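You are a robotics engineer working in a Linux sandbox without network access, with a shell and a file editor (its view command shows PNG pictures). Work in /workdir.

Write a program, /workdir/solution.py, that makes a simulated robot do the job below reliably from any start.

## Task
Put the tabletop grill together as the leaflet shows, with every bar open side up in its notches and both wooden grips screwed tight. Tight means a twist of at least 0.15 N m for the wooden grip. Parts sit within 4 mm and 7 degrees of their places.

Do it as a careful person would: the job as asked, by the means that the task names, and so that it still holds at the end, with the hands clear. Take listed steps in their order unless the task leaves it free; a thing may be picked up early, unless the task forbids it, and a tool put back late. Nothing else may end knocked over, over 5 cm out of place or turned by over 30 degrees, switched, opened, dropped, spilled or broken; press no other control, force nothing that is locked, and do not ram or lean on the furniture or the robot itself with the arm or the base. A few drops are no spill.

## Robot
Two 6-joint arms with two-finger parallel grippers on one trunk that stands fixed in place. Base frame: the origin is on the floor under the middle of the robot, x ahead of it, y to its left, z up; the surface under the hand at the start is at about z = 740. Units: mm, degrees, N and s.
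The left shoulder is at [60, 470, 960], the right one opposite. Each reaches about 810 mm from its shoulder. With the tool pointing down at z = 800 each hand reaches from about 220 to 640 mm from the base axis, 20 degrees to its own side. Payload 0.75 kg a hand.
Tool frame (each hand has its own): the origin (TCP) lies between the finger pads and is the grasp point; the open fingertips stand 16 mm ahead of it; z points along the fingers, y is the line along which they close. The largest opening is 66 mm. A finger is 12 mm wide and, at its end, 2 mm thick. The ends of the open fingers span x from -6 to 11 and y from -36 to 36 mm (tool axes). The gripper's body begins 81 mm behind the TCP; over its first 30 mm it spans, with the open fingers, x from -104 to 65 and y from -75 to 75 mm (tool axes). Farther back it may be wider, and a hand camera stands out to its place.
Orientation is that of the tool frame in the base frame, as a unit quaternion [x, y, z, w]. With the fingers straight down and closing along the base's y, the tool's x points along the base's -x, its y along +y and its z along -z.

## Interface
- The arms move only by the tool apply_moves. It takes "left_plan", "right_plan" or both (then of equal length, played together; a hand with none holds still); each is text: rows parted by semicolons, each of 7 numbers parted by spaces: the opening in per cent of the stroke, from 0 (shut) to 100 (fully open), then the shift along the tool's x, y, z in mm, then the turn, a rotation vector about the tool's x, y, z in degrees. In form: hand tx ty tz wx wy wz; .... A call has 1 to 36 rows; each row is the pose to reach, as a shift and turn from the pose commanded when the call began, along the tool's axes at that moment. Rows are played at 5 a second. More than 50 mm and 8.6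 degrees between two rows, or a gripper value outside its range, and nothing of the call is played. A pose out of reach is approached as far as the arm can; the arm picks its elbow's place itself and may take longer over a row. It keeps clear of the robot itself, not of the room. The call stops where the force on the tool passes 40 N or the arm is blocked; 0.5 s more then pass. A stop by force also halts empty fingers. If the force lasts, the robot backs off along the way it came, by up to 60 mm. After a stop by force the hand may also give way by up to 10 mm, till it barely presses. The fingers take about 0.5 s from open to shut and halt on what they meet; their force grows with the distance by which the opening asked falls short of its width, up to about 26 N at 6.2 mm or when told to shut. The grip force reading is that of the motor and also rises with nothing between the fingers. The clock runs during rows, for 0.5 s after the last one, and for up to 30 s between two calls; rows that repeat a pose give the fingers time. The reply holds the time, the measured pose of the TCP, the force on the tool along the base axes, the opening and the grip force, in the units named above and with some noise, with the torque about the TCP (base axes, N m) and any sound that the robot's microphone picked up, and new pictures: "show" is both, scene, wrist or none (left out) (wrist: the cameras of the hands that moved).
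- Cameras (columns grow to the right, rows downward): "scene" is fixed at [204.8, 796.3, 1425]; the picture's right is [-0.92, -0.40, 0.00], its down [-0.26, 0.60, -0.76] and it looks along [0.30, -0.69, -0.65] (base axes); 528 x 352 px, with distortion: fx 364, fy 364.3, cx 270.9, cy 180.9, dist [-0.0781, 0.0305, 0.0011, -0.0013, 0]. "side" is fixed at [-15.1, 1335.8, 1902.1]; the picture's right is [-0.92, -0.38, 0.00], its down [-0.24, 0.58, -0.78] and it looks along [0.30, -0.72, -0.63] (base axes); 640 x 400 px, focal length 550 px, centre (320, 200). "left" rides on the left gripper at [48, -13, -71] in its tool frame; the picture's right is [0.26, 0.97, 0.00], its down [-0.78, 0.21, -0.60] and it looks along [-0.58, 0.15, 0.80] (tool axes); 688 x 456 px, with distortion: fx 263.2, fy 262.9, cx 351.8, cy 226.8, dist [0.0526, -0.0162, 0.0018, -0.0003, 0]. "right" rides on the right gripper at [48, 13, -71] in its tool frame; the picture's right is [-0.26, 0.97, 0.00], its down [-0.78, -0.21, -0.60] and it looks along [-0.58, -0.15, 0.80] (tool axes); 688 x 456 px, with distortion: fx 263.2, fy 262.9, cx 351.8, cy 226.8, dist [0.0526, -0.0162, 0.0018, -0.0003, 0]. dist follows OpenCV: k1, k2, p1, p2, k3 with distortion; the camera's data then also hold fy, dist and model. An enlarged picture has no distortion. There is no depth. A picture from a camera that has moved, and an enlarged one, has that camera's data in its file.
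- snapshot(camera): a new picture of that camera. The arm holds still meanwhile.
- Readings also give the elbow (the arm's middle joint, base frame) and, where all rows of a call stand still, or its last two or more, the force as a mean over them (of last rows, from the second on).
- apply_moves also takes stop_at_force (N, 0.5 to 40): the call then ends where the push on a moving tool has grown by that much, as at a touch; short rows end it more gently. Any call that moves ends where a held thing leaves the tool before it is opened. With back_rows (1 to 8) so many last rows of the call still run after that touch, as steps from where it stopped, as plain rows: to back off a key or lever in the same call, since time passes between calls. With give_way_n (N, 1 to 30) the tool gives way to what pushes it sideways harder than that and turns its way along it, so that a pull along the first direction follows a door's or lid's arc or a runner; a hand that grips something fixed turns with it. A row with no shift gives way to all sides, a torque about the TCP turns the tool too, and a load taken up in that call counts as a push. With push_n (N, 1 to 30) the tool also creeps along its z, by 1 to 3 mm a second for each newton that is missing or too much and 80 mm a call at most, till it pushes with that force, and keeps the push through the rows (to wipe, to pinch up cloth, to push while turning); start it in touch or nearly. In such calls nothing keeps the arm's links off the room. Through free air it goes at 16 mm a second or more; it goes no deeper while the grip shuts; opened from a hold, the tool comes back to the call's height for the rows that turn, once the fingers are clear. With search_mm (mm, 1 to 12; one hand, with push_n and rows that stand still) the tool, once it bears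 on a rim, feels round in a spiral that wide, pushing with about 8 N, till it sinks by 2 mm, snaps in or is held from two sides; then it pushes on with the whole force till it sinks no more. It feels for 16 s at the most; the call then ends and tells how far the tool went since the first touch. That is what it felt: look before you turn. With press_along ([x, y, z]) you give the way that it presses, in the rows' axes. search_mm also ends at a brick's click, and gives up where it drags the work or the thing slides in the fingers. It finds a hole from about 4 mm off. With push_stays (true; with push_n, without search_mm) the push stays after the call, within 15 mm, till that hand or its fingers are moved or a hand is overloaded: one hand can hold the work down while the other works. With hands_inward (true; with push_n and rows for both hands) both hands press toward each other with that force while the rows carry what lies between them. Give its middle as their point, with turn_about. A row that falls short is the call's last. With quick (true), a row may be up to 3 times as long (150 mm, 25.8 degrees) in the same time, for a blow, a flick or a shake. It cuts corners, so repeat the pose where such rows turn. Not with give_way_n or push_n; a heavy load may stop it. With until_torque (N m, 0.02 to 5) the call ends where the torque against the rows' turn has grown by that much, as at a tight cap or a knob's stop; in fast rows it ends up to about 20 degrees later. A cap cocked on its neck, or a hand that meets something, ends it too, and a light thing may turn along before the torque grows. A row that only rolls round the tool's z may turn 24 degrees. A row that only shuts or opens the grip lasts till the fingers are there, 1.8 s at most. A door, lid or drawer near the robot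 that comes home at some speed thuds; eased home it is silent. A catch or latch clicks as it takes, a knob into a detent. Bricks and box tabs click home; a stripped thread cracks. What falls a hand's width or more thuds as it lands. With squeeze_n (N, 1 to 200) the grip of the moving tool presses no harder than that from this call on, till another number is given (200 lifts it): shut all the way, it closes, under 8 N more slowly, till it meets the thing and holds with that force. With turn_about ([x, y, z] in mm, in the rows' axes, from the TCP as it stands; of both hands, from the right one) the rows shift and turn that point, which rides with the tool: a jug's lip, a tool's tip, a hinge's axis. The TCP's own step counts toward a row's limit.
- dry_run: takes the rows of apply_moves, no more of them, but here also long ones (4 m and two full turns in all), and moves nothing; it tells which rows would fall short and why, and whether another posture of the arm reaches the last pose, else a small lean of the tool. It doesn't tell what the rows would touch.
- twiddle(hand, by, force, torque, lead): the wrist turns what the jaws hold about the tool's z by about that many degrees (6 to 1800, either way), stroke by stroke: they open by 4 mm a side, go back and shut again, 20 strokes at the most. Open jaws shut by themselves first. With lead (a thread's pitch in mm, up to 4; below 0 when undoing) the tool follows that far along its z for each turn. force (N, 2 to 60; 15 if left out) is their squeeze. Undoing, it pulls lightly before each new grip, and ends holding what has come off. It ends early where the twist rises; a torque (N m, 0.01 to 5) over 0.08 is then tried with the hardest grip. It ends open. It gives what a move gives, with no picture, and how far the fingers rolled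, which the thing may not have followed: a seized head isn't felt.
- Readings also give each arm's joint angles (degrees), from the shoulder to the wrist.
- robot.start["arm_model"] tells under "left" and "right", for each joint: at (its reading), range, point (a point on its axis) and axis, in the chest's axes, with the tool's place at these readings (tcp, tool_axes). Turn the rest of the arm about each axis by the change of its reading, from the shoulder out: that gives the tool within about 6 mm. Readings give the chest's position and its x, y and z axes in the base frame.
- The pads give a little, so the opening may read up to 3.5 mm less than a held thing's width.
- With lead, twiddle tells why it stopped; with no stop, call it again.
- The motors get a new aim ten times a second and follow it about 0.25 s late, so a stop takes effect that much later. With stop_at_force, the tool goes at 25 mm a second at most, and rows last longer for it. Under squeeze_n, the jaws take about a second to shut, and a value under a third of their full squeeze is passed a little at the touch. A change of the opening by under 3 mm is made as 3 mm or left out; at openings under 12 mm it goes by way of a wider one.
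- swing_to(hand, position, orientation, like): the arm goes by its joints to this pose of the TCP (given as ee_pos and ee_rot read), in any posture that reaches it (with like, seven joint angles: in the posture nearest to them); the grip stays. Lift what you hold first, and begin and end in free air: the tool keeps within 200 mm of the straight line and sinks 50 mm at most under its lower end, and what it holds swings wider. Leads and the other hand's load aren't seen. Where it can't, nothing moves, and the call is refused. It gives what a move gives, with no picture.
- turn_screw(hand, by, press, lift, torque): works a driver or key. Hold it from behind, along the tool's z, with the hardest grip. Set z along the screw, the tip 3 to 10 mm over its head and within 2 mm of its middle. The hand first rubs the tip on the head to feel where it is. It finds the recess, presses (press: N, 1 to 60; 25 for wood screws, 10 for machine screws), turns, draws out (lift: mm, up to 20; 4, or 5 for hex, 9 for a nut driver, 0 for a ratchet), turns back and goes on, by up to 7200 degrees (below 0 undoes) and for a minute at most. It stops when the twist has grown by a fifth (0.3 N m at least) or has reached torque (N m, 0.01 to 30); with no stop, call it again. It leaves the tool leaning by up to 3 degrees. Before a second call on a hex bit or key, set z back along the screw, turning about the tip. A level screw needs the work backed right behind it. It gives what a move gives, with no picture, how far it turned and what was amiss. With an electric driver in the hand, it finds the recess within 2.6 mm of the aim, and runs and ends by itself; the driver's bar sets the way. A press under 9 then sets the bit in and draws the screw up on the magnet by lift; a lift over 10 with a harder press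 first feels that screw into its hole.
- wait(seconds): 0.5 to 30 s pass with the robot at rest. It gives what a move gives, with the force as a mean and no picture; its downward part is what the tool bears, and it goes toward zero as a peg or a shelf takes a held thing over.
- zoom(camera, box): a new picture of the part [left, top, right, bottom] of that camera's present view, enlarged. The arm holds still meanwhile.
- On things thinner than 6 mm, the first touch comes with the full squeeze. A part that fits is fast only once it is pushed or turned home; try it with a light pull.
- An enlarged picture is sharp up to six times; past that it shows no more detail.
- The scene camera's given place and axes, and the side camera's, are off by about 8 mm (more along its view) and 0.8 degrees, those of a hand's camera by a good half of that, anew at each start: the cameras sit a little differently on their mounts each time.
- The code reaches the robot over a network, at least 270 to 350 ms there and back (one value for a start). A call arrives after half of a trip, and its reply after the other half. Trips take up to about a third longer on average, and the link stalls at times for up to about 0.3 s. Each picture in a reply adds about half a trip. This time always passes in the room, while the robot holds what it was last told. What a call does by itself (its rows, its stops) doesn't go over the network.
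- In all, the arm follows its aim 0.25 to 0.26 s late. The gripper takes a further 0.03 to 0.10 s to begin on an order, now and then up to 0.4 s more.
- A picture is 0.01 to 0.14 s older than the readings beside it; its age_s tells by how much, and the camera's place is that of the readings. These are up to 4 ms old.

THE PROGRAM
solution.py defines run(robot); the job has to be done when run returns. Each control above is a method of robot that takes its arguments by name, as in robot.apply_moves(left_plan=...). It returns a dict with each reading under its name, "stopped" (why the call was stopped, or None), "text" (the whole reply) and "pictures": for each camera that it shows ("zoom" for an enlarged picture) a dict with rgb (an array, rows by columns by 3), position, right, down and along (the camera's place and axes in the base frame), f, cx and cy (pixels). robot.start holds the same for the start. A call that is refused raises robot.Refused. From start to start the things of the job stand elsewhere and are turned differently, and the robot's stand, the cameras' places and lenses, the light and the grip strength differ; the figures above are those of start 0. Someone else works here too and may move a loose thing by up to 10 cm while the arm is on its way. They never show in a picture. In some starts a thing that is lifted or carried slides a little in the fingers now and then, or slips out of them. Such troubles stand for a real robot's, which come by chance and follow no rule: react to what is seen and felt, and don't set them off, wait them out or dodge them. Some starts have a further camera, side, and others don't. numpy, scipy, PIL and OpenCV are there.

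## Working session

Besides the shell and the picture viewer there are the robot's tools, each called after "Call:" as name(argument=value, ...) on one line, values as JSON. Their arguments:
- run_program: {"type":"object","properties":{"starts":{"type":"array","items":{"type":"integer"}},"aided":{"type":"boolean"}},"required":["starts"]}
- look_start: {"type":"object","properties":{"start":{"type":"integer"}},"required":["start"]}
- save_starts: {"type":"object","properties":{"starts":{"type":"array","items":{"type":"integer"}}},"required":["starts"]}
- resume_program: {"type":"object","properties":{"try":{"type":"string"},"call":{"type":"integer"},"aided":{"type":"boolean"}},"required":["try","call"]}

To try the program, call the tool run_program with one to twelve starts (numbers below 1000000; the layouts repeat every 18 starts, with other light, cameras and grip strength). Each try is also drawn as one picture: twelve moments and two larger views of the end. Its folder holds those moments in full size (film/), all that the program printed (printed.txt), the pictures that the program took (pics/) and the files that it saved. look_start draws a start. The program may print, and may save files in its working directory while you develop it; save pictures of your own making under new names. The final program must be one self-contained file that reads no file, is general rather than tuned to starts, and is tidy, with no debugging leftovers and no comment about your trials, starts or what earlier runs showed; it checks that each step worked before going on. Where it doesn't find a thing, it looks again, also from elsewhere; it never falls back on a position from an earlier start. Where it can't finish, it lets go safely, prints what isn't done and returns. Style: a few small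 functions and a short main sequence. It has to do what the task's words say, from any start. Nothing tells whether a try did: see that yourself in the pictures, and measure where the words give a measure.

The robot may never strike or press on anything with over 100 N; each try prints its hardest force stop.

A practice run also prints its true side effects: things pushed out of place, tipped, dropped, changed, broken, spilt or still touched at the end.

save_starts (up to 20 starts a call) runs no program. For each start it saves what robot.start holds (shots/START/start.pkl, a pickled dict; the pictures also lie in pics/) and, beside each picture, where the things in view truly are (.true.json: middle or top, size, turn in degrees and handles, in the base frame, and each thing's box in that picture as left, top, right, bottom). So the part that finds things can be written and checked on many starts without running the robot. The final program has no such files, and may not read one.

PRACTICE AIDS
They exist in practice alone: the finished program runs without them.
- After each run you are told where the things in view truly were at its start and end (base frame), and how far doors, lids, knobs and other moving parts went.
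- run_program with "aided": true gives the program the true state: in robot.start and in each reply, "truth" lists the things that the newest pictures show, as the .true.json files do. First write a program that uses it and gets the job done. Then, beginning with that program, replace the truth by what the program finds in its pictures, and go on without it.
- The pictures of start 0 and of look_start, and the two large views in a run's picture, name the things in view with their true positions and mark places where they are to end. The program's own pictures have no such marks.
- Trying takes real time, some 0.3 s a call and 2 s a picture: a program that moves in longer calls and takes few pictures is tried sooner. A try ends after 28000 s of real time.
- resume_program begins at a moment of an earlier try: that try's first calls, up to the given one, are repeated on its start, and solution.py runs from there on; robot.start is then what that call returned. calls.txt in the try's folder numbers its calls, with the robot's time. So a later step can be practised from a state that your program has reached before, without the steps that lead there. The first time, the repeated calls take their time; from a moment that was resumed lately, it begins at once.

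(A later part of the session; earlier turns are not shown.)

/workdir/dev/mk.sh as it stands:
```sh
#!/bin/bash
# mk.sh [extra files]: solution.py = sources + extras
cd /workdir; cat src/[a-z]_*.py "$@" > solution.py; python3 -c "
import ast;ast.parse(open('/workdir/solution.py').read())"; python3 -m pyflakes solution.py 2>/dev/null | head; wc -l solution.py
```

Call:
run_program(starts=[228,229,230,231,232,233,234,235,236,237,238,239])

```text
start 228: the program ran to its end; ended at 1993 s after 923 calls; force stops 0; side effects: none; picture: runs/045_start228/film.png
truly, at the start (base frame, mm): grill firebox middle [425.0, -5.0, 787.0], turned 179.0 degrees; grill bar middle [457.0, 513.0, 761.0], turned -116.0 degrees; grill bar middle [444.0, 486.0, 761.0], turned -116.0 degrees; grill bar middle [431.0, 459.0, 761.0], turned -116.0 degrees; grill bar middle [418.0, 432.0, 761.0], turned -116.0 degrees; grill bar middle [405.0, 405.0, 761.0], turned -116.0 degrees; grill bar middle [392.0, 378.0, 761.0], turned -116.0 degrees; grill bar middle [378.0, 351.0, 761.0], turned -116.0 degrees; notched bearer middle [400.0, -151.0, 766.0], turned 0.0 degrees; notched bearer middle [400.0, -189.0, 766.0], turned 0.0 degrees; grease gutter middle [400.0, -231.0, 756.0], turned 0.0 degrees; coal pan middle [340.0, -309.0, 767.0], turned 0.0 degrees; grease cup middle [468.0, -305.0, 765.0], turned -90.0 degrees; wooden grip middle [525.0, -280.0, 773.0], turned -90.0 degrees; wooden grip middle [525.0, -330.0, 773.0], turned -90.0 degrees; grill parts board middle [400.0, -245.0, 750.0], turned -90.0 degrees
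truly, at the end (base frame, mm): grill firebox middle [410.0, 115.0, 787.0], turned -149.0 degrees; grill bar middle [445.0, 115.0, 846.0], turned -148.0 degrees; grill bar middle [420.0, 99.0, 846.0], turned 32.0 degrees; grill bar middle [368.0, 68.0, 846.0], turned -148.0 degrees; grill bar middle [393.0, 85.0, 846.0], turned -148.0 degrees; grill bar middle [471.0, 131.0, 846.0], turned -148.0 degrees; grill bar middle [343.0, 52.0, 846.0], turned -148.0 degrees; grill bar middle [497.0, 146.0, 846.0], turned -148.0 degrees; notched bearer middle [393.0, 143.0, 830.0], turned 31.0 degrees; notched bearer middle [446.0, 58.0, 830.0], turned -148.0 degrees; grease gutter middle [374.0, 175.0, 826.0], turned 31.0 degrees; coal pan middle [419.0, 101.0, 808.0], turned -148.0 degrees; grease cup middle [370.0, 182.0, 776.0], turned -5.0 degrees; wooden grip middle [553.0, 203.0, 784.0], turned 0.0 degrees; wooden grip middle [267.0, 28.0, 784.0], turned -43.0 degrees; grill bar board middle [417.0, 431.0, 751.0], turned -116.0 degrees
A step failed: stopped in row 8 (right hand): the held thing left the tool; the commanded pose is now the measured one
A step failed: the bearer has slid along
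A step failed: the bearer has moved
A step failed: stopped in row 7 (left hand): the held thing left the tool; the commanded pose is now the measured one
A step failed: stopped in row 21 (left hand): the held thing left the tool; the commanded pose is now the measured one
A step failed: stopped in row 14 (left hand): the held thing left the tool; the commanded pose is now the measured one
The grill is put together.

start 229: the program ran to its end; ended at 2082 s after 989 calls; force stops 0; side effects: none; picture: runs/045_start229/film.png
truly, at the start (base frame, mm): grill firebox middle [405.0, -68.0, 787.0], turned -88.0 degrees; grill bar middle [341.0, 355.0, 761.0], turned -83.0 degrees; grill bar middle [345.0, 326.0, 761.0], turned -83.0 degrees; grill bar middle [349.0, 296.0, 761.0], turned -83.0 degrees; grill bar middle [352.0, 266.0, 761.0], turned -83.0 degrees; grill bar middle [356.0, 236.0, 761.0], turned -83.0 degrees; grill bar middle [360.0, 207.0, 761.0], turned -83.0 degrees; grill bar middle [364.0, 177.0, 761.0], turned -83.0 degrees; notched bearer middle [371.0, -306.0, 766.0], turned 3.0 degrees; notched bearer middle [372.0, -344.0, 766.0], turned 3.0 degrees; grease gutter middle [374.0, -386.0, 756.0], turned 3.0 degrees; coal pan middle [318.0, -466.0, 767.0], turned 3.0 degrees; grease cup middle [446.0, -457.0, 765.0], turned -87.0 degrees; wooden grip middle [517.0, -408.0, 762.0], turned 139.0 degrees; wooden grip middle [504.0, -479.0, 773.0], turned -87.0 degrees; grill parts board middle [375.0, -400.0, 750.0], turned -87.0 degrees
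truly, at the end (base frame, mm): grill firebox middle [405.0, -67.0, 787.0], turned -88.0 degrees; grill bar middle [420.0, 22.0, 845.0], turned 92.0 degrees; grill bar middle [422.0, -8.0, 845.0], turned 92.0 degrees; grill bar middle [423.0, -38.0, 845.0], turned 92.0 degrees; grill bar middle [425.0, -68.0, 845.0], turned 92.0 degrees; grill bar middle [425.0, -98.0, 845.0], turned -88.0 degrees; grill bar middle [426.0, -158.0, 845.0], turned -88.0 degrees; grill bar middle [425.0, -128.0, 845.0], turned -88.0 degrees; notched bearer middle [373.0, -69.0, 830.0], turned 92.0 degrees; notched bearer middle [473.0, -66.0, 830.0], turned -88.0 degrees; grease gutter middle [334.0, -69.0, 826.0], turned -88.0 degrees; coal pan middle [424.0, -65.0, 808.0], turned 92.0 degrees; grease cup middle [327.0, -69.0, 776.0], turned 88.0 degrees; wooden grip middle [410.0, -235.0, 784.0], turned -28.0 degrees; wooden grip middle [400.0, 101.0, 784.0], turned -102.0 degrees; grill parts board middle [375.0, -400.0, 750.0], turned -87.0 degrees
A step failed: the bar does not go in
A step failed: no room to lay the bar aside
A step failed: no room to lay the bar aside
A step failed: the fingers shut to 0.0 mm on the bar
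A step failed: the fingers have slid off the wooden grip
The grill is put together.

start 230: the program ran to its end; ended at 1953 s after 979 calls; force stops 0; side effects: none; picture: runs/045_start230/film.png
truly, at the start (base frame, mm): grill firebox middle [465.0, -132.0, 787.0], turned -178.0 degrees; grill bar middle [436.0, 325.0, 761.0], turned -113.0 degrees; grill bar middle [424.0, 297.0, 761.0], turned -113.0 degrees; grill bar middle [412.0, 270.0, 761.0], turned -113.0 degrees; grill bar middle [401.0, 242.0, 761.0], turned -113.0 degrees; grill bar middle [389.0, 215.0, 761.0], turned -113.0 degrees; grill bar middle [377.0, 187.0, 761.0], turned -113.0 degrees; grill bar middle [365.0, 159.0, 761.0], turned -113.0 degrees; notched bearer middle [473.0, -294.0, 766.0], turned -4.0 degrees; notched bearer middle [470.0, -332.0, 766.0], turned -4.0 degrees; grease gutter middle [467.0, -374.0, 756.0], turned -4.0 degrees; coal pan middle [402.0, -448.0, 767.0], turned -4.0 degrees; grease cup middle [522.0, -432.0, 765.0], turned 153.0 degrees; wooden grip middle [589.0, -432.0, 773.0], turned -94.0 degrees; wooden grip middle [513.0, -492.0, 762.0], turned -97.0 degrees; grill bar board middle [401.0, 242.0, 751.0], turned -113.0 degrees
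truly, at the end (base frame, mm): grill firebox middle [393.0, -75.0, 787.0], turned 138.0 degrees; grill bar middle [426.0, -128.0, 845.0], turned 139.0 degrees; grill bar middle [449.0, -148.0, 845.0], turned 139.0 degrees; grill bar middle [404.0, -108.0, 845.0], turned 139.0 degrees; grill bar middle [382.0, -88.0, 845.0], turned 139.0 degrees; grill bar middle [359.0, -68.0, 845.0], turned -41.0 degrees; grill bar middle [314.0, -29.0, 845.0], turned 139.0 degrees; grill bar middle [337.0, -48.0, 845.0], turned 139.0 degrees; notched bearer middle [349.0, -125.0, 830.0], turned -41.0 degrees; notched bearer middle [415.0, -50.0, 830.0], turned -41.0 degrees; grease gutter middle [442.0, -22.0, 826.0], turned 138.0 degrees; coal pan middle [383.0, -87.0, 808.0], turned 138.0 degrees; grease cup middle [446.0, -17.0, 776.0], turned 145.0 degrees; wooden grip middle [268.0, 37.0, 784.0], turned 48.0 degrees; wooden grip middle [519.0, -186.0, 784.0], turned 108.0 degrees; grill parts board middle [466.0, -390.0, 750.0], turned -94.0 degrees
The grill is put together.

start 231: the program ran to its end; ended at 1638 s after 737 calls; force stops 0; side effects: none; picture: runs/045_start231/film.png
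truly, at the start (base frame, mm): grill firebox middle [465.0, -10.0, 787.0], turned -90.0 degrees; grill bar middle [555.0, 444.0, 752.0], turned 91.0 degrees; grill bar middle [458.0, 397.0, 761.0], turned -99.0 degrees; grill bar middle [453.0, 367.0, 761.0], turned -99.0 degrees; grill bar middle [448.0, 337.0, 761.0], turned -99.0 degrees; grill bar middle [444.0, 308.0, 761.0], turned -99.0 degrees; grill bar middle [439.0, 278.0, 761.0], turned -99.0 degrees; grill bar middle [435.0, 249.0, 761.0], turned -99.0 degrees; notched bearer middle [443.0, -257.0, 766.0], turned 3.0 degrees; notched bearer middle [445.0, -295.0, 766.0], turned 3.0 degrees; grease gutter middle [447.0, -337.0, 756.0], turned 3.0 degrees; coal pan middle [360.0, -444.0, 767.0], turned 177.0 degrees; grease cup middle [518.0, -408.0, 765.0], turned -87.0 degrees; wooden grip middle [574.0, -380.0, 773.0], turned -87.0 degrees; wooden grip middle [576.0, -475.0, 756.0], turned 172.0 degrees; grill parts board middle [447.0, -351.0, 750.0], turned -87.0 degrees
truly, at the end (base frame, mm): grill firebox middle [421.0, -1.0, 787.0], turned -104.0 degrees; grill bar middle [432.0, -34.0, 845.0], turned 76.0 degrees; grill bar middle [423.0, -63.0, 845.0], turned 76.0 degrees; grill bar middle [417.0, -93.0, 845.0], turned 76.0 degrees; grill bar middle [453.0, 53.0, 845.0], turned 76.0 degrees; grill bar middle [446.0, 24.0, 845.0], turned -104.0 degrees; grill bar middle [459.0, 82.0, 845.0], turned -104.0 degrees; grill bar middle [438.0, -5.0, 845.0], turned 76.0 degrees; notched bearer middle [486.0, -17.0, 830.0], turned 76.0 degrees; notched bearer middle [389.0, 7.0, 830.0], turned 76.0 degrees; grease gutter middle [353.0, 17.0, 826.0], turned 76.0 degrees; coal pan middle [438.0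, -5.0, 808.0], turned 76.0 degrees; grease cup middle [345.0, 20.0, 776.0], turned -115.0 degrees; wooden grip middle [462.0, 162.0, 784.0], turned -100.0 degrees; wooden grip middle [379.0, -164.0, 784.0], turned 22.0 degrees; grill parts board middle [448.0, -351.0, 750.0], turned -87.0 degrees
The grill is put together.

start 232: the program ran to its end; ended at 1499 s after 717 calls; force stops 0; side effects: none; picture: runs/045_start232/film.png
truly, at the start (base frame, mm): grill firebox middle [422.0, 34.0, 787.0], turned -88.0 degrees; grill bar middle [434.0, 468.0, 761.0], turned -96.0 degrees; grill bar middle [431.0, 438.0, 761.0], turned -96.0 degrees; grill bar middle [428.0, 408.0, 761.0], turned -96.0 degrees; grill bar middle [425.0, 378.0, 761.0], turned -96.0 degrees; grill bar middle [422.0, 348.0, 761.0], turned -96.0 degrees; grill bar middle [419.0, 318.0, 761.0], turned -96.0 degrees; grill bar middle [416.0, 288.0, 761.0], turned -96.0 degrees; notched bearer middle [400.0, -201.0, 766.0], turned 0.0 degrees; notched bearer middle [400.0, -239.0, 766.0], turned 0.0 degrees; grease gutter middle [400.0, -281.0, 756.0], turned 0.0 degrees; coal pan middle [301.0, -395.0, 767.0], turned -16.0 degrees; grease cup middle [469.0, -373.0, 765.0], turned 127.0 degrees; wooden grip middle [525.0, -330.0, 773.0], turned -90.0 degrees; wooden grip middle [511.0, -527.0, 754.0], turned 81.0 degrees; grill bar board middle [425.0, 378.0, 751.0], turned -96.0 degrees
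truly, at the end (base frame, mm): grill firebox middle [421.0, 34.0, 787.0], turned -88.0 degrees; grill bar middle [438.0, 65.0, 845.0], turned -88.0 degrees; grill bar middle [437.0, 95.0, 845.0], turned -88.0 degrees; grill bar middle [436.0, 125.0, 845.0], turned -88.0 degrees; grill bar middle [441.0, -25.0, 845.0], turned 92.0 degrees; grill bar middle [442.0, -55.0, 845.0], turned 92.0 degrees; grill bar middle [442.0, 5.0, 845.0], turned -88.0 degrees; grill bar middle [440.0, 35.0, 845.0], turned 92.0 degrees; notched bearer middle [389.0, 33.0, 830.0], turned 92.0 degrees; notched bearer middle [489.0, 36.0, 830.0], turned -88.0 degrees; grease gutter middle [350.0, 33.0, 826.0], turned -88.0 degrees; coal pan middle [440.0, 36.0, 808.0], turned -88.0 degrees; grease cup middle [343.0, 33.0, 776.0], turned 114.0 degrees; wooden grip middle [417.0, 202.0, 784.0], turned -115.0 degrees; wooden grip middle [426.0, -134.0, 784.0], turned 137.0 degrees; grill bar board middle [424.0, 376.0, 751.0], turned -96.0 degrees
The grill is put together.

start 233: the program ran to its end; ended at 1920 s after 927 calls; force stops 1, the hardest at 40 N; side effects: none; picture: runs/045_start233/film.png
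truly, at the start (base frame, mm): grill firebox middle [467.0, 137.0, 787.0], turned -91.0 degrees; grill bar middle [387.0, 567.0, 761.0], turned -77.0 degrees; grill bar middle [393.0, 538.0, 761.0], turned -77.0 degrees; grill bar middle [400.0, 509.0, 761.0], turned -77.0 degrees; grill bar middle [406.0, 479.0, 761.0], turned -77.0 degrees; grill bar middle [413.0, 450.0, 761.0], turned -77.0 degrees; grill bar middle [419.0, 421.0, 761.0], turned -77.0 degrees; grill bar middle [426.0, 391.0, 761.0], turned -77.0 degrees; notched bearer middle [461.0, -101.0, 766.0], turned -3.0 degrees; notched bearer middle [459.0, -139.0, 766.0], turned -3.0 degrees; grease gutter middle [457.0, -181.0, 756.0], turned -3.0 degrees; coal pan middle [354.0, -290.0, 767.0], turned 173.0 degrees; grease cup middle [517.0, -286.0, 765.0], turned -73.0 degrees; wooden grip middle [579.0, -237.0, 773.0], turned -93.0 degrees; wooden grip middle [559.0, -414.0, 754.0], turned -96.0 degrees; grill parts board middle [456.0, -195.0, 750.0], turned -93.0 degrees
truly, at the end (base frame, mm): grill firebox middle [353.0, 132.0, 787.0], turned -94.0 degrees; grill bar middle [365.0, 40.0, 846.0], turned -93.0 degrees; grill bar middle [369.0, 100.0, 846.0], turned -93.0 degrees; grill bar middle [367.0, 70.0, 846.0], turned -93.0 degrees; grill bar middle [371.0, 130.0, 846.0], turned -93.0 degrees; grill bar middle [372.0, 160.0, 846.0], turned -93.0 degrees; grill bar middle [374.0, 190.0, 846.0], turned -93.0 degrees; grill bar middle [377.0, 220.0, 846.0], turned -93.0 degrees; notched bearer middle [420.0, 127.0, 830.0], turned 86.0 degrees; notched bearer middle [320.0, 133.0, 830.0], turned 86.0 degrees; grease gutter middle [283.0, 137.0, 826.0], turned -94.0 degrees; coal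 pan middle [370.0, 131.0, 808.0], turned 86.0 degrees; grease cup middle [275.0, 136.0, 776.0], turned 141.0 degrees; wooden grip middle [364.0, 299.0, 784.0], turned -111.0 degrees; wooden grip middle [341.0, -36.0, 784.0], turned 130.0 degrees; grill bar board middle [406.0, 479.0, 751.0], turned -77.0 degrees
A step failed: stopped in row 4 (right hand): the force on the tool passed its limit at 40 N (the readings are from after the stop); the commanded pose is now the measured one
A step failed: the grease gutter does not go in
A step failed: stopped in row 7 (right hand): the held thing left the tool; the commanded pose is now the measured one
A step failed: the fingers shut to 0.0 mm on the wooden grip
The grill is put together.

start 234: the program ran to its end; ended at 1766 s after 879 calls; force stops 0; side effects: none; picture: runs/045_start234/film.png
truly, at the start (base frame, mm): grill firebox middle [519.0, 34.0, 787.0], turned -177.0 degrees; grill bar middle [562.0, 484.0, 761.0], turned -105.0 degrees; grill bar middle [554.0, 455.0, 761.0], turned -105.0 degrees; grill bar middle [546.0, 426.0, 761.0], turned -105.0 degrees; grill bar middle [538.0, 397.0, 761.0], turned -105.0 degrees; grill bar middle [530.0, 368.0, 761.0], turned -105.0 degrees; grill bar middle [522.0, 339.0, 761.0], turned -105.0 degrees; grill bar middle [514.0, 310.0, 761.0], turned -105.0 degrees; notched bearer middle [517.0, -157.0, 766.0], turned -6.0 degrees; notched bearer middle [513.0, -195.0, 766.0], turned -6.0 degrees; grease gutter middle [509.0, -237.0, 756.0], turned -6.0 degrees; coal pan middle [441.0, -309.0, 767.0], turned -6.0 degrees; grease cup middle [569.0, -317.0, 765.0], turned -96.0 degrees; wooden grip middle [628.0, -298.0, 773.0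], turned -96.0 degrees; wooden grip middle [623.0, -348.0, 773.0], turned -96.0 degrees; grill parts board middle [507.0, -251.0, 750.0], turned -96.0 degrees
truly, at the end (base frame, mm): grill firebox middle [426.0, 91.0, 787.0], turned -105.0 degrees; grill bar middle [467.0, 173.0, 845.0], turned -105.0 degrees; grill bar middle [459.0, 144.0, 845.0], turned -105.0 degrees; grill bar middle [452.0, 115.0, 845.0], turned -105.0 degrees; grill bar middle [443.0, 86.0, 845.0], turned -105.0 degrees; grill bar middle [435.0, 57.0, 845.0], turned -105.0 degrees; grill bar middle [429.0, 28.0, 845.0], turned -105.0 degrees; grill bar middle [420.0, -1.0, 845.0], turned -105.0 degrees; notched bearer middle [491.0, 73.0, 830.0], turned 75.0 degrees; notched bearer middle [395.0, 99.0, 830.0], turned 75.0 degrees; grease gutter middle [358.0, 109.0, 826.0], turned -105.0 degrees; coal pan middle [445.0, 87.0, 808.0], turned -105.0 degrees; wooden grip middle [469.0, 253.0, 784.0], turned -161.0 degrees; wooden grip middle [383.0, -72.0, 784.0], turned -26.0 degrees; grill bar board middle [537.0, 396.0, 751.0], turned -105.0 degrees; grill parts board middle [506.0, -254.0, 750.0], turned -96.0 degrees
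A step failed: stopped in row 18 (right hand): the held thing left the tool; the commanded pose is now the measured one
The grill is put together.

start 235: the program ran to its end; ended at 1823 s after 805 calls; force stops 0; side effects: none; picture: runs/045_start235/film.png
truly, at the start (base frame, mm): grill firebox middle [405.0, -66.0, 787.0], turned -93.0 degrees; grill bar middle [391.0, 364.0, 761.0], turned -99.0 degrees; grill bar middle [386.0, 335.0, 761.0], turned -99.0 degrees; grill bar middle [381.0, 305.0, 761.0], turned -99.0 degrees; grill bar middle [376.0, 275.0, 761.0], turned -99.0 degrees; grill bar middle [371.0, 246.0, 761.0], turned -99.0 degrees; grill bar middle [367.0, 216.0, 761.0], turned -99.0 degrees; grill bar middle [362.0, 187.0, 761.0], turned -99.0 degrees; notched bearer middle [400.0, -301.0, 766.0], turned 0.0 degrees; notched bearer middle [400.0, -339.0, 766.0], turned 0.0 degrees; grease gutter middle [442.0, -376.0, 756.0], turned -177.0 degrees; coal pan middle [281.0, -472.0, 767.0], turned -1.0 degrees; grease cup middle [475.0, -441.0, 765.0], turned 38.0 degrees; wooden grip middle [525.0, -430.0, 773.0], turned -90.0 degrees; wooden grip middle [525.0, -480.0, 773.0], turned -90.0 degrees; grill bar board middle [376.0, 275.0, 751.0], turned -99.0 degrees
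truly, at the end (base frame, mm): grill firebox middle [405.0, -66.0, 787.0], turned -93.0 degrees; grill bar middle [426.0, -37.0, 845.0], turned 87.0 degrees; grill bar middle [428.0, 23.0, 845.0], turned 87.0 degrees; grill bar middle [427.0, -7.0, 845.0], turned 87.0 degrees; grill bar middle [424.0, -67.0, 845.0], turned 87.0 degrees; grill bar middle [423.0, -97.0, 845.0], turned 87.0 degrees; grill bar middle [421.0, -127.0, 845.0], turned 87.0 degrees; grill bar middle [419.0, -157.0, 845.0], turned -93.0 degrees; notched bearer middle [373.0, -64.0, 830.0], turned 87.0 degrees; notched bearer middle [473.0, -69.0, 830.0], turned -93.0 degrees; grease gutter middle [336.0, -62.0, 826.0], turned 87.0 degrees; coal pan middle [423.0, -67.0, 808.0], turned 87.0 degrees; grease cup middle [327.0, -61.0, 776.0], turned -160.0 degrees; wooden grip middle [396.0, -234.0, 784.0], turned -3.0 degrees; wooden grip middle [414.0, 101.0, 784.0], turned -131.0 degrees; grill parts board middle [399.0, -395.0, 750.0], turned -90.0 degrees
A step failed: stopped in row 6 (right hand): the held thing left the tool; the commanded pose is now the measured one
A step failed: stopped in row 5 (left hand): the held thing left the tool; the commanded pose is now the measured one
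The grill is put together.

start 236: the program ran to its end; ended at 1555 s after 734 calls; force stops 0; side effects: none; picture: runs/045_start236/film.png
truly, at the start (base frame, mm): grill firebox middle [491.0, 33.0, 787.0], turned -92.0 degrees; grill bar middle [440.0, 457.0, 761.0], turned -90.0 degrees; grill bar middle [441.0, 427.0, 761.0], turned -90.0 degrees; grill bar middle [441.0, 397.0, 761.0], turned -90.0 degrees; grill bar middle [441.0, 367.0, 761.0], turned -90.0 degrees; grill bar middle [441.0, 337.0, 761.0], turned -90.0 degrees; grill bar middle [441.0, 307.0, 761.0], turned -90.0 degrees; grill bar middle [441.0, 277.0, 761.0], turned -90.0 degrees; notched bearer middle [450.0, -201.0, 766.0], turned 0.0 degrees; notched bearer middle [450.0, -239.0, 766.0], turned 0.0 degrees; grease gutter middle [450.0, -281.0, 756.0], turned 0.0 degrees; coal pan middle [362.0, -403.0, 767.0], turned -161.0 degrees; grease cup middle [518.0, -355.0, 765.0], turned -90.0 degrees; wooden grip middle [575.0, -330.0, 773.0], turned -90.0 degrees; wooden grip middle [577.0, -396.0, 762.0], turned -155.0 degrees; grill bar board middle [441.0, 367.0, 751.0], turned -90.0 degrees
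truly, at the end (base frame, mm): grill firebox middle [428.0, 31.0, 787.0], turned -92.0 degrees; grill bar middle [444.0, -29.0, 846.0], turned 89.0 degrees; grill bar middle [445.0, 1.0, 846.0], turned 89.0 degrees; grill bar middle [447.0, 60.0, 846.0], turned -91.0 degrees; grill bar middle [446.0, 30.0, 846.0], turned -91.0 degrees; grill bar middle [448.0, 120.0, 846.0], turned -91.0 degrees; grill bar middle [448.0, 90.0, 846.0], turned -91.0 degrees; grill bar middle [444.0, -59.0, 846.0], turned -91.0 degrees; notched bearer middle [396.0, 32.0, 830.0], turned 88.0 degrees; notched bearer middle [496.0, 29.0, 830.0], turned -92.0 degrees; grease gutter middle [357.0, 33.0, 826.0], turned -92.0 degrees; coal pan middle [445.0, 32.0, 808.0], turned 88.0 degrees; grease cup middle [349.0, 34.0, 776.0], turned -113.0 degrees; wooden grip middle [433.0, 199.0, 784.0], turned -113.0 degrees; wooden grip middle [423.0, -137.0, 784.0], turned -173.0 degrees; grill bar board middle [441.0, 367.0, 751.0], turned -90.0 degrees
The grill is put together.

start 237: the program ran to its end; ended at 1769 s after 867 calls; force stops 0; side effects: none; picture: runs/045_start237/film.png
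truly, at the start (base frame, mm): grill firebox middle [616.0, 85.0, 787.0], turned -90.0 degrees; grill bar middle [500.0, 546.0, 755.0], turned 69.0 degrees; grill bar middle [523.0, 483.0, 761.0], turned -97.0 degrees; grill bar middle [520.0, 453.0, 761.0], turned -97.0 degrees; grill bar middle [516.0, 424.0, 761.0], turned -97.0 degrees; grill bar middle [513.0, 394.0, 761.0], turned -97.0 degrees; grill bar middle [509.0, 364.0, 761.0], turned -97.0 degrees; grill bar middle [506.0, 334.0, 761.0], turned -97.0 degrees; notched bearer middle [542.0, -154.0, 766.0], turned -2.0 degrees; notched bearer middle [540.0, -192.0, 766.0], turned -2.0 degrees; grease gutter middle [539.0, -234.0, 756.0], turned -2.0 degrees; coal pan middle [463.0, -353.0, 767.0], turned 139.0 degrees; grease cup middle [604.0, -310.0, 765.0], turned -92.0 degrees; wooden grip middle [724.0, -276.0, 754.0], turned 169.0 degrees; wooden grip middle [661.0, -337.0, 773.0], turned -92.0 degrees; grill parts board middle [539.0, -248.0, 750.0], turned -92.0 degrees
truly, at the end (base frame, mm): grill firebox middle [429.0, 68.0, 787.0], turned -89.0 degrees; grill bar middle [448.0, -22.0, 845.0], turned -89.0 degrees; grill bar middle [447.0, 98.0, 845.0], turned -89.0 degrees; grill bar middle [448.0, 68.0, 845.0], turned -89.0 degrees; grill bar middle [448.0, 8.0, 845.0], turned -89.0 degrees; grill bar middle [447.0, 38.0, 845.0], turned -89.0 degrees; grill bar middle [446.0, 158.0, 845.0], turned -89.0 degrees; grill bar middle [446.0, 128.0, 845.0], turned -89.0 degrees; notched bearer middle [497.0, 69.0, 830.0], turned 91.0 degrees; notched bearer middle [397.0, 67.0, 830.0], turned 91.0 degrees; grease gutter middle [359.0, 68.0, 826.0], turned 91.0 degrees; coal pan middle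 [448.0, 69.0, 808.0], turned 90.0 degrees; grease cup middle [351.0, 68.0, 776.0], turned -96.0 degrees; wooden grip middle [431.0, -100.0, 784.0], turned -129.0 degrees; wooden grip middle [427.0, 236.0, 784.0], turned -40.0 degrees; grill bar board middle [515.0, 424.0, 751.0], turned -96.0 degrees
A step failed: no room for the grasp
The grill is put together.

start 238: the program ran to its end; ended at 1765 s after 881 calls; force stops 0; side effects: none; picture: runs/045_start238/film.png
truly, at the start (base frame, mm): grill firebox middle [412.0, 11.0, 787.0], turned -24.0 degrees; grill bar middle [446.0, 430.0, 761.0], turned -119.0 degrees; grill bar middle [432.0, 404.0, 761.0], turned -119.0 degrees; grill bar middle [417.0, 377.0, 761.0], turned -119.0 degrees; grill bar middle [403.0, 351.0, 761.0], turned -119.0 degrees; grill bar middle [388.0, 325.0, 761.0], turned -119.0 degrees; grill bar middle [374.0, 298.0, 761.0], turned -119.0 degrees; grill bar middle [360.0, 272.0, 761.0], turned -119.0 degrees; notched bearer middle [400.0, -201.0, 766.0], turned 0.0 degrees; notched bearer middle [400.0, -239.0, 766.0], turned 0.0 degrees; grease gutter middle [400.0, -281.0, 756.0], turned 0.0 degrees; coal pan middle [346.0, -403.0, 767.0], turned 98.0 degrees; grease cup middle [439.0, -341.0, 765.0], turned 19.0 degrees; wooden grip middle [544.0, -323.0, 762.0], turned -116.0 degrees; wooden grip middle [525.0, -380.0, 773.0], turned -90.0 degrees; grill bar board middle [403.0, 351.0, 751.0], turned -119.0 degrees
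truly, at the end (base frame, mm): grill firebox middle [382.0, 27.0, 787.0], turned -54.0 degrees; grill bar middle [360.0, 86.0, 845.0], turned -54.0 degrees; grill bar middle [344.0, 111.0, 845.0], turned -54.0 degrees; grill bar middle [378.0, 62.0, 845.0], turned -54.0 degrees; grill bar middle [396.0, 38.0, 845.0], turned -54.0 degrees; grill bar middle [414.0, 14.0, 845.0], turned 126.0 degrees; grill bar middle [449.0, -35.0, 845.0], turned -54.0 degrees; grill bar middle [433.0, -10.0, 845.0], turned -54.0 degrees; notched bearer middle [437.0, 67.0, 830.0], turned -54.0 degrees; notched bearer middle [356.0, 9.0, 830.0], turned 126.0 degrees; grease gutter middle [325.0, -15.0, 826.0], turned -54.0 degrees; coal pan middle [396.0, 39.0, 808.0], turned -54.0 degrees; grease cup middle [318.0, -18.0, 776.0], turned 30.0 degrees; wooden grip middle [481.0, -108.0, 784.0], turned -136.0 degrees; wooden grip middle [283.0, 163.0, 784.0], turned -123.0 degrees; grill bar board middle [403.0, 351.0, 751.0], turned -119.0 degrees
A step failed: stopped in row 6 (right hand): the held thing left the tool; the commanded pose is now the measured one
The grill is put together.

start 239: the program ran to its end; ended at 1677 s after 813 calls; force stops 0; side effects: none; picture: runs/045_start239/film.png
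truly, at the start (base frame, mm): grill firebox middle [405.0, 139.0, 787.0], turned -91.0 degrees; grill bar middle [465.0, 566.0, 761.0], turned -96.0 degrees; grill bar middle [462.0, 536.0, 761.0], turned -96.0 degrees; grill bar middle [459.0, 506.0, 761.0], turned -96.0 degrees; grill bar middle [455.0, 477.0, 761.0], turned -96.0 degrees; grill bar middle [452.0, 447.0, 761.0], turned -96.0 degrees; grill bar middle [449.0, 417.0, 761.0], turned -96.0 degrees; grill bar middle [446.0, 387.0, 761.0], turned -96.0 degrees; notched bearer middle [407.0, -106.0, 766.0], turned -1.0 degrees; notched bearer middle [406.0, -144.0, 766.0], turned -1.0 degrees; grease gutter middle [406.0, -186.0, 756.0], turned -1.0 degrees; coal pan middle [300.0, -304.0, 767.0], turned 36.0 degrees; grease cup middle [461.0, -295.0, 765.0], turned 4.0 degrees; wooden grip middle [530.0, -236.0, 773.0], turned -91.0 degrees; wooden grip middle [530.0, -286.0, 773.0], turned -91.0 degrees; grill bar board middle [455.0, 477.0, 751.0], turned -96.0 degrees
truly, at the end (base frame, mm): grill firebox middle [313.0, 143.0, 787.0], turned -89.0 degrees; grill bar middle [332.0, 142.0, 846.0], turned -89.0 degrees; grill bar middle [331.0, 112.0, 846.0], turned -89.0 degrees; grill bar middle [333.0, 82.0, 846.0], turned -89.0 degrees; grill bar middle [329.0, 232.0, 846.0], turned -89.0 degrees; grill bar middle [330.0, 172.0, 846.0], turned -89.0 degrees; grill bar middle [330.0, 202.0, 846.0], turned -89.0 degrees; grill bar middle [332.0, 52.0, 846.0], turned -89.0 degrees; notched bearer middle [381.0, 143.0, 830.0], turned 91.0 degrees; notched bearer middle [281.0, 142.0, 831.0], turned 91.0 degrees; grease gutter middle [242.0, 141.0, 826.0], turned -89.0 degrees; coal pan middle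 [332.0, 143.0, 808.0], turned -89.0 degrees; grease cup middle [235.0, 141.0, 776.0], turned 66.0 degrees; wooden grip middle [316.0, -25.0, 784.0], turned -27.0 degrees; wooden grip middle [311.0, 311.0, 784.0], turned -19.0 degrees; grill bar board middle [456.0, 477.0, 751.0], turned -96.0 degrees
A step failed: the coal pan does not go in
A step failed: stopped in row 13 (left hand): the held thing left the tool; the commanded pose is now the measured one
The grill is put together.
```

```bash
cd /workdir; dev/mk.sh; grep -a "END cup\|PUT cup" runs/045_start234/log.txt; grep -a "cup4" runs/045_start234/log.txt | grep -a " see " | tail -4 | sed 's/firebox.*\(cup4[^ ]*\).*/\1/'; echo; grep -av "    move\|    nudge\|  roll \|  hunt\|  text\|route" runs/045_start229/log.txt | awk '/does not go in/{f=1} f' | head -60 | cut -c1-210
```

```text
2195 solution.py
[ 366   795] PUT cup4 c=[353.6 108.5 776.2] yaw=14.6 tilt=0.3 seat0 [-0.27  0.08  0.02  0.7   0.22  0.23]
[ 879  1766] END cup4 c=[353.7 108.3 776.4] yaw=14.7 tilt=0.2 seat0 [-0.18  0.09  0.08  0.84  0.23  0.38]
[ 545  1125]   see 545 right f735 cup4:50/0.96/0.1
[ 561  1145]   see 561 right f744 cup4:50/0.96/0.1
[ 738  1426]   see 738 left f436 cup4:90/0.98/0.2
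[ 873  1747]   see 873 left f486 cup4:47/0.87/0.2

[ 677  1422] TROUBLE the bar does not go in
[ 678  1426] lower bar14
[ 681  1431]   see 681 left f275 firebox0:82/0.84/0.4 rack2:78/0.63/0.7 pan3:60/0.61/0.2 bearer6!:32/0.32/0.0 bar9:47/0.68/0.2 bar10:124/0.88/0.5 bar12:150/0.58/0.1 bar13:192/0.64/0.4 bar14!:97/0.21/0.7
[ 681  1431]     held bar14 [-0.09  2.55 -0.1   3.72  0.09 -8.24] c=[421.2  -4.2 865.6] yaw=2.1 tilt=0.1 seat1 [-0.01  0.13  0.24  0.13  0.71 18.94] sd [0.68 4.03 0.78 3.11 0.42 3.04]
[ 684  1438]   see 684 right f509 firebox0:138/0.76/0.4 rack2:85/0.99/0.4 pan3:101/0.91/0.3 gutter5:112/0.92/0.1 bearer6!:86/0.35/0.1 bearer7:73/0.94/0.2 bar8:184/0.79/0.5 bar9:306/0.69/0.1 bar10:393/0.80/0.8 b
[ 684  1438]     held bar14 [-0.09  2.56 -0.1   3.69  0.08 -8.25] c=[421.1  -4.5 865.4] yaw=2.1 tilt=0.1 seat1 [ 0.04  0.08  0.19  0.05  0.35 18.75] sd [0.68 4.03 0.78 3.11 0.42 3.04]
[ 684  1438]   see 681 left f275 bar14!:109/0.27/6.8
[ 684  1438]     held bar14 [-0.09  2.56 -0.1   3.69  0.08 -8.25] c=[421.1  -4.5 865.4] yaw=2.1 tilt=0.1 seat1 [ 0.04  0.08  0.19  0.05  0.35 18.75] sd [ 1.21 10.78  1.27  6.85  0.48  6.72]
[ 684  1438]   see 684 right f509 bar14:472/0.66/5.0
[ 684  1438]     held bar14 [ -2.04   1.22   0.02   6.42  -0.53 -13.06] c=[417.5  -4.6 868.9] yaw=2.5 tilt=2.3 seat1 [ 1.94 -1.26  0.65 -3.38  0.65 22.24] sd [0.78 0.98 1.09 0.54 0.45 0.61]
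[ 687  1445]   see 687 right f816 firebox0:95/0.88/0.7 rack2:50/0.98/0.8 gutter5:235/0.91/0.3 bearer6:38/0.58/0.0 bearer7:56/0.79/0.3 bar9!:26/0.51/0.1 bar10:484/0.66/0.6 bar11:69/0.97/0.0 bar12:347/0.66/0.8 ba
[ 687  1445]     held bar14 [ -2.03   1.21   0.03   6.42  -0.53 -13.06] c=[417.6  -5.  868.7] yaw=2.5 tilt=2.3 seat1 [ 1.89 -1.28  0.63 -3.29  0.24 22.05] sd [0.78 0.98 1.09 0.54 0.45 0.61]
[ 687  1445]   see 681 left f275 bar14!:132/0.23/8.8
[ 687  1445]     held bar14 [ -2.03   1.21   0.03   6.42  -0.53 -13.06] c=[417.6  -5.  868.7] yaw=2.5 tilt=2.3 seat1 [ 1.89 -1.28  0.63 -3.29  0.24 22.05] sd [ 1.27 10.04  1.52  6.13  0.55  6.03]
[ 687  1445]   see 687 right f816 bar14:491/0.69/6.4
[ 687  1445]     held bar14 [-1.14  1.23 -0.08  2.7  -0.17 -7.84] c=[422.8  -4.7 865.1] yaw=2.4 tilt=1.6 seat1 [ 1.01 -1.26  0.47  1.87  0.18 18.38] sd [0.74 0.67 1.   0.64 0.49 0.52]
[ 690  1452]   see 690 right f594 firebox0:347/0.77/1.0 rack2:181/0.92/0.5 pan3:93/0.88/0.2 gutter5:110/0.92/0.1 bearer6!:94/0.26/0.1 bearer7:49/0.92/0.2 bar8:186/0.87/0.6 bar9:323/0.88/0.3 bar10:391/0.96/0.2 b
[ 690  1452]     held bar14 [-1.13  1.21 -0.06  2.71 -0.17 -7.85] c=[422.7  -4.8 864.9] yaw=2.3 tilt=1.7 seat1 [ 1.02 -1.29  0.43  1.77  0.1  18.17] sd [0.74 0.67 1.   0.64 0.49 0.52]
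[ 690  1452]   see 681 left f275 bar14!:128/0.23/6.3
[ 690  1452]     held bar14 [-1.13  1.21 -0.06  2.71 -0.17 -7.85] c=[422.7  -4.8 864.9] yaw=2.3 tilt=1.7 seat1 [ 1.02 -1.29  0.43  1.77  0.1  18.17] sd [ 1.24 10.02  1.43  6.14  0.55  6.02]
[ 690  1452]   see 690 right f594 bar14:324/0.68/10.7
[ 690  1452]     held bar14 [ -1.58   1.79  -0.33  -6.77  -0.21 -13.12] c=[429.8  -4.5 872.8] yaw=2.7 tilt=1.6 seat1 [ 1.37 -0.71  0.82  8.86  0.25 26.13] sd [1.02 0.92 0.84 0.72 0.52 0.75]
[ 690  1452] rims bar14 False
[ 690  1452] LAY_ASIDE bar14
[ 690  1452] TROUBLE no room to lay the bar aside
[ 692  1461] lower bar14
[ 695  1465]   see 695 left f275 firebox0:90/0.79/0.3 rack2:73/0.67/0.5 pan3!:65/0.33/0.1 bearer7!:38/0.18/0.1 bar9:52/0.78/0.1 bar10:119/0.83/0.2 bar12!:145/0.50/0.3 bar13:190/0.72/0.1 bar14!:67/0.03/0.5
[ 695  1465]     held bar14 [ -1.58   1.81  -0.33  -6.77  -0.21 -13.15] c=[422.4  -7.4 871.7] yaw=1.9 tilt=0.5 seat1 [-0.39 -0.27  0.    1.25 -2.61 25.05] sd [1.07 4.1  0.9  3.12 0.53 3.09]
[ 698  1472]   see 698 right f795 firebox0:168/0.92/0.6 rack2:45/0.79/0.1 pan3:84/0.96/0.1 gutter5:151/0.93/0.2 bearer6:62/0.90/0.1 bearer7!:62/0.38/0.1 bar9:42/0.98/0.5 bar10:394/0.65/0.5 bar11:87/0.78/0.3 bar
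[ 698  1472]     held bar14 [ -2.73   2.65  -0.03   0.15  -0.51 -13.29] c=[415.5  -7.4 869.5] yaw=1.8 tilt=0.9 seat1 [ 0.85  0.38 -0.07 -5.64 -2.28 22.84] sd [0.67 0.66 0.68 0.52 0.49 0.63]
[ 698  1472] rims bar14 False
[ 698  1472] LAY_ASIDE bar14
[ 698  1472] TROUBLE no room to lay the bar aside
[ 699  1479] PUT_BACK bar14
[ 699  1479] lower bar14
[ 703  1488]   see 703 left f275 rack2:30/0.58/0.2 bar11:110/0.61/0.9 bar14!:80/0.50/0.7
[ 703  1488]     held bar14 [ -2.74   2.63  -0.03   0.17  -0.52 -13.26] c=[342.  343.6 788. ] yaw=7.2 tilt=7.2 sd [0.74 4.05 0.77 3.08 0.52 3.06]
[ 706  1496]   see 706 right f651 rack2:93/0.95/1.1 bar11:502/0.68/0.3 bar14:454/0.58/3.3
[ 706  1496]     held bar14 [ -3.08   2.47  -0.07   3.39  -0.64 -13.47] c=[337.4 343.9 785.7] yaw=7.3 tilt=7.6 sd [0.53 0.7  0.72 1.02 0.49 0.71]
[ 706  1496] insert bar14 c=[337.4 343.9 785.7] yaw=7.3 tilt=7.6
[ 731  1524] inserted 8.4 bar14 [-0.12 -0.07 -0.32  2.64 -3.38  8.79]
[ 731  1524] let_go c=[346.8 337.2 772.5] yaw=6.9 tilt=7.0
[ 738  1532]   see 736 left f275 rack2!:62/0.16/0.1 bar11!:271/0.52/3.2
[ 738  1532]   see 738 right f638 rack2:96/0.44/0.1 bar11!:490/0.44/1.5
[ 738  1532] relocated bar14 c=[353.8 337.  773.5] yaw=6.1 tilt=1.2
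[ 738  1532] PUT bar14 c=[353.8 337.  773.5] yaw=6.1 tilt=1.2
[ 738  1532] pick bar14 c=[353.8 337.  773.5] yaw=6.1 tilt=1.2
[ 741  1539]   see 741 left f275 rack2!:63/0.16/2.3 bar11:150/0.60/3.6 bar14:240/0.72/2.6
[ 750  1554] TROUBLE the fingers shut to 0.0 mm on the bar
[ 752  1562] FIND bar14 (np.float64(353.20867455394693), np.float64(340.5098572621375))
[ 755  1566]   see 755 left f458 firebox0:66/0.79/7.5 rack2:196/0.65/2.2 bar11:496/0.66/1.2
[ 755  1566] pick bar11 c=[345.4 325.4 762.6] yaw=7.4 tilt=0.3
[ 758  1573]   see 758 left f275 rack2:85/0.55/1.3 bar11:388/0.82/1.5 bar14!:313/0.55/1.0
[ 763  1582] picked w 15.5 [ 0.    0.01  0.   -0.42  0.   -0.25]
[ 763  1582] lower bar11
[ 767  1592]   see 767 left f275 firebox0:133/0.62/3.1 rack2!:57/0.07/0.3 pan3!:110/0.46/0.6 bearer6:66/0.64/0.4 bar8!:42/0.50/0.6 bar9:194/0.59/0.6 bar10:190/0.77/0.3 bar11:278/0.68/0.8 bar12:157/0.57/0.1 bar1
[ 767  1592]     held bar11 [-0.1  -0.23 -0.15 -0.72 -0.   -0.91] c=[420.   -7.3 865.9] yaw=-178.3 tilt=0.5 seat1 [ 0.46  0.16 -0.19  1.08  2.54 19.24] sd [0.69 1.16 0.25 2.12 0.26 1.14]
[ 770  1601]   see 770 right f834 firebox0:88/0.82/0.9 rack2:51/0.82/0.9 gutter5:222/0.93/0.1 bearer6:34/0.91/0.1 bearer7!:51/0.22/0.1 bar9!:66/0.28/0.4 bar10:480/0.96/0.9 bar11:436/0.75/3.0 bar12:464/0.73/0.5 
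[ 770  1601]     held bar11 [-0.02  0.84 -0.23 -3.48 -0.07 -2.2 ] c=[416.2  -6.7 863.8] yaw=-178.2 tilt=1.1 seat1 [ 0.13  1.03 -0.15  4.67  1.72 17.11] sd [0.51 0.19 0.21 0.42 0.22 0.4 ]
[ 770  1601] rims bar11 True
```

View /workdir/runs/045_start234/film.png

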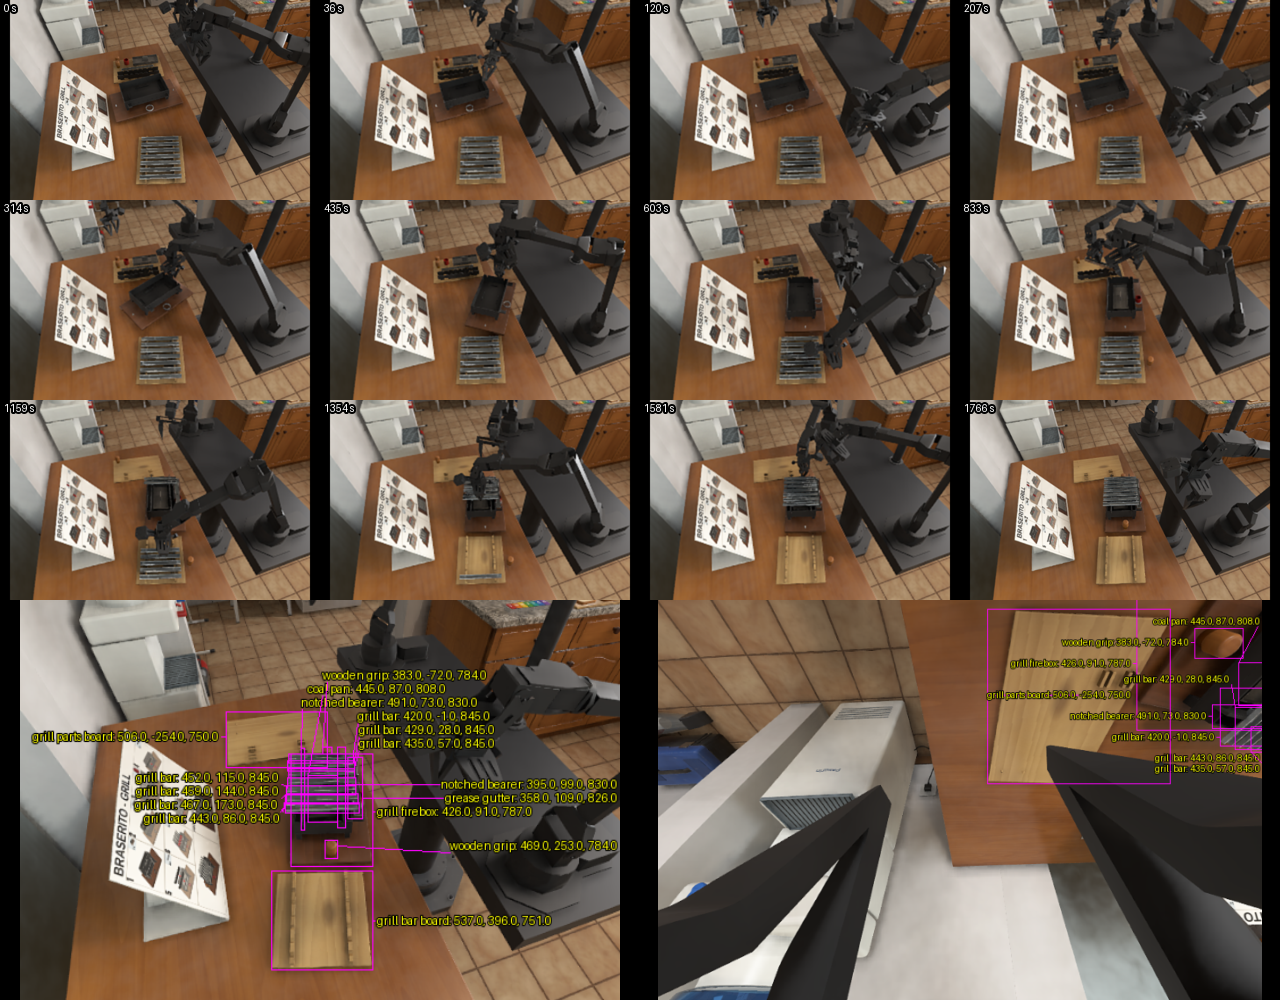

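```bash
cd /workdir; grep -av "    move\|  roll \|  hunt\|  text\|route" runs/045_start229/log.txt | awk '/pick bar14/{f=1} /does not go in/{exit} f' | sed 's/firebox0.*\(bar14[^ ]*\).*/... \1/' | cut -c1-190 | head -40; cd runs/045_start229; ls v06[3-9]*.jpg
```

```text
[ 630  1350] pick bar14 c=[344.2 340.9 764.1] yaw=6.6 tilt=6.4
[ 634  1365]   see 634 left f275 rack2:61/0.92/0.6 bar11:254/0.73/1.0 bar14!:270/0.49/2.5
[ 636  1367]   see 636 left f466 rack2:59/0.93/0.3 bar11:265/0.59/0.3 bar14:286/0.57/1.1
[ 638  1372]     nudge left moved [ 2.12 -0.4   0.21] err [ 0.91 -0.41  0.16] max 1.1 elbow 138 F [-6.2, 2.7, 3.2]
[ 639  1373]     nudge left moved [ 2.05 -0.28 -5.49] err [ 1.11 -1.69  0.95] max 2.1 elbow 138 F [-2.6, 1.1, 3.9]
[ 640  1374]     nudge left moved [ 1.    2.02 -6.63] err [ 0.43 -0.33 -0.18] max 0.7 elbow 138 F [-1.6, -1.1, 4.6]
[ 641  1375]     nudge left moved [-0.62  2.39 -4.89] err [-1.53  1.55 -1.19] max 2.4 elbow 138 F [-3.8, 1.8, 4.1]
[ 642  1376]     nudge left moved [ 0.22 -1.01  0.01] err [-1.35  0.52 -1.19] max 1.5 elbow 137 F [-6.3, 5.8, 2.9]
[ 643  1377]     nudge left moved [ 2.12 -0.87  1.83] err [ 0.99 -0.21  0.73] max 1.0 elbow 137 F [-4.0, 3.8, 1.6]
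[ 644  1379] picked w 0.7 [0.   0.53 0.   1.4  0.   0.43]
[ 644  1379] lower bar14
[ 648  1388]   see 648 left f275 ... bar14!:95/0.54/0.2
[ 648  1388]     held bar14 [0.   0.53 0.   1.4  0.   0.43] c=[421.1  -4.8 866.1] yaw=1.8 tilt=0.2 seat1 [-0.01  0.25 -0.09 -0.02  0.1  19.43] sd [0.76 4.12 0.76 3.2  0.42 3.16]
[ 651  1392]   see 651 right f410 ... bar14:470/0.63/9.4
[ 651  1392]     held bar14 [-0.09  2.54 -0.1   3.73  0.08 -8.17] c=[415.3  -4.4 872.2] yaw=1.9 tilt=2.3 seat1 [ 0.18  2.35 -0.   -6.06  0.71 25.57] sd [0.61 0.49 0.72 0.67 0.4  0.48]
[ 651  1392] rims bar14 True
[ 651  1392] insert bar14 c=[415.3  -4.4 872.2] yaw=1.9 tilt=2.3 seat1 [ 0.18  2.35 -0.   -6.06  0.71 25.57]
[ 652  1395]     nudge left moved [ 5.08 -1.27  1.14] err [-0.22 -0.67  0.88] max 0.9 elbow 48 F [0.9, -2.0, 2.4]
[ 653  1396]     nudge left moved [ 0.6  -0.6  -0.79] err [ 0.43 -1.29  0.08] max 1.7 elbow 48 F [3.6, -6.5, 3.4]
[ 654  1397]     nudge left moved [-0.5   1.6  -2.11] err [-0.09  0.27 -2.02] max 0.7 elbow 48 F [3.5, -5.1, 1.9]
[ 655  1398]     nudge left moved [0.51 1.1  2.47] err [0.41 1.55 0.39] max 1.8 elbow 48 F [-10.8, 18.8, -1.8]
[ 656  1400]     nudge left moved [-0.11 -1.69 -1.26] err [ 0.36 -0.37  3.31] max 0.7 elbow 49 F [13.8, -20.7, -0.3]
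[ 657  1401]     nudge left moved [-1.01 -0.7  -2.76] err [-0.71 -1.29  1.52] max 1.5 elbow 50 F [11.9, -20.2, -0.1]
[ 658  1402]     nudge left moved [ 0.29  0.4  -0.12] err [-0.34 -0.77  2.48] max 0.9 elbow 50 F [-11.1, 16.3, 1.2]
[ 659  1403]     nudge left moved [-0.9   0.79 -1.31] err [-2.16 -1.14 -1.32] max 2.5 elbow 49 F [-13.1, 17.8, -0.6]
[ 660  1404]     nudge left moved [-0.01 -0.49 -1.38] err [-2.16 -1.69  0.14] max 3.0 elbow 50 F [9.3, -20.2, -0.1]
[ 661  1405]     nudge left moved [0.59 1.82 1.09] err [0.14 0.06 1.06] max 0.4 elbow 51 F [10.6, -20.6, 0.2]
[ 662  1406]     nudge left moved [0.61 0.69 0.09] err [0.71 0.72 2.54] max 1.3 elbow 51 F [-13.4, 16.6, 1.1]
[ 663  1407]     nudge left moved [ 0.21 -0.92 -0.43] err [ 1.63  1.3  -0.48] max 2.4 elbow 49 F [-11.8, 18.1, 1.2]
[ 664  1408]     nudge left moved [-0.3  -2.3  -0.69] err [ 0.55  0.33 -0.7 ] max 0.7 elbow 48 F [-12.5, 18.8, 2.4]
[ 665  1410]     nudge left moved [ 0.5  -2.3  -0.27] err [-0.41 -2.14 -0.21] max 2.5 elbow 48 F [0.8, -5.4, 7.5]
[ 666  1410]     nudge left moved [-0.2  0.1 -0.3] err [-0.58 -2.09  1.22] max 2.2 elbow 48 F [7.2, -15.6, 10.9]
[ 667  1412]     nudge left moved [-1.2   2.49 -0.52] err [-2.78 -0.64 -0.55] max 3.0 elbow 48 F [-10.8, 12.5, 2.5]
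[ 668  1413]     nudge left moved [0.29 2.02 0.72] err [-3.22 -0.71  0.76] max 3.5 elbow 50 F [6.8, -20.6, 1.6]
[ 669  1414]     nudge left moved [ 0.3  0.1 -0.2] err [-2.91 -0.63  1.4 ] max 3.1 elbow 50 F [-15.9, 12.7, 4.6]
[ 670  1415]     nudge left moved [ 0.1  -0.3  -0.11] err [-0.98 -1.96 -0.12] max 2.3 elbow 50 F [-17.7, 15.6, 3.8]
[ 671  1416]     nudge left moved [-0.11  0.3   0.17] err [ 1.03 -1.2   0.11] max 1.6 elbow 50 F [-14.9, 13.3, 3.2]
[ 672  1417]     nudge left moved [0.   1.09 0.07] err [2.35 1.64 0.01] max 3.1 elbow 49 F [-14.0, 14.7, 3.0]
[ 673  1418]     nudge left moved [ 0.2  -1.3  -0.58] err [ 2.62  2.19 -0.52] max 4.0 elbow 50 F [-4.6, 0.1, 6.9]
[ 674  1419]     nudge left moved [-0.2  -0.8  -0.09] err [ 1.07  2.93 -0.07] max 3.6 elbow 49 F [-12.2, 16.9, 3.7]
v0630.jpg
v0634.jpg
v0636.jpg
v0648.jpg
v0651.jpg
v0681.jpg
v0684.jpg
v0687.jpg
v0690.jpg
v0695.jpg
v0698.jpg
```

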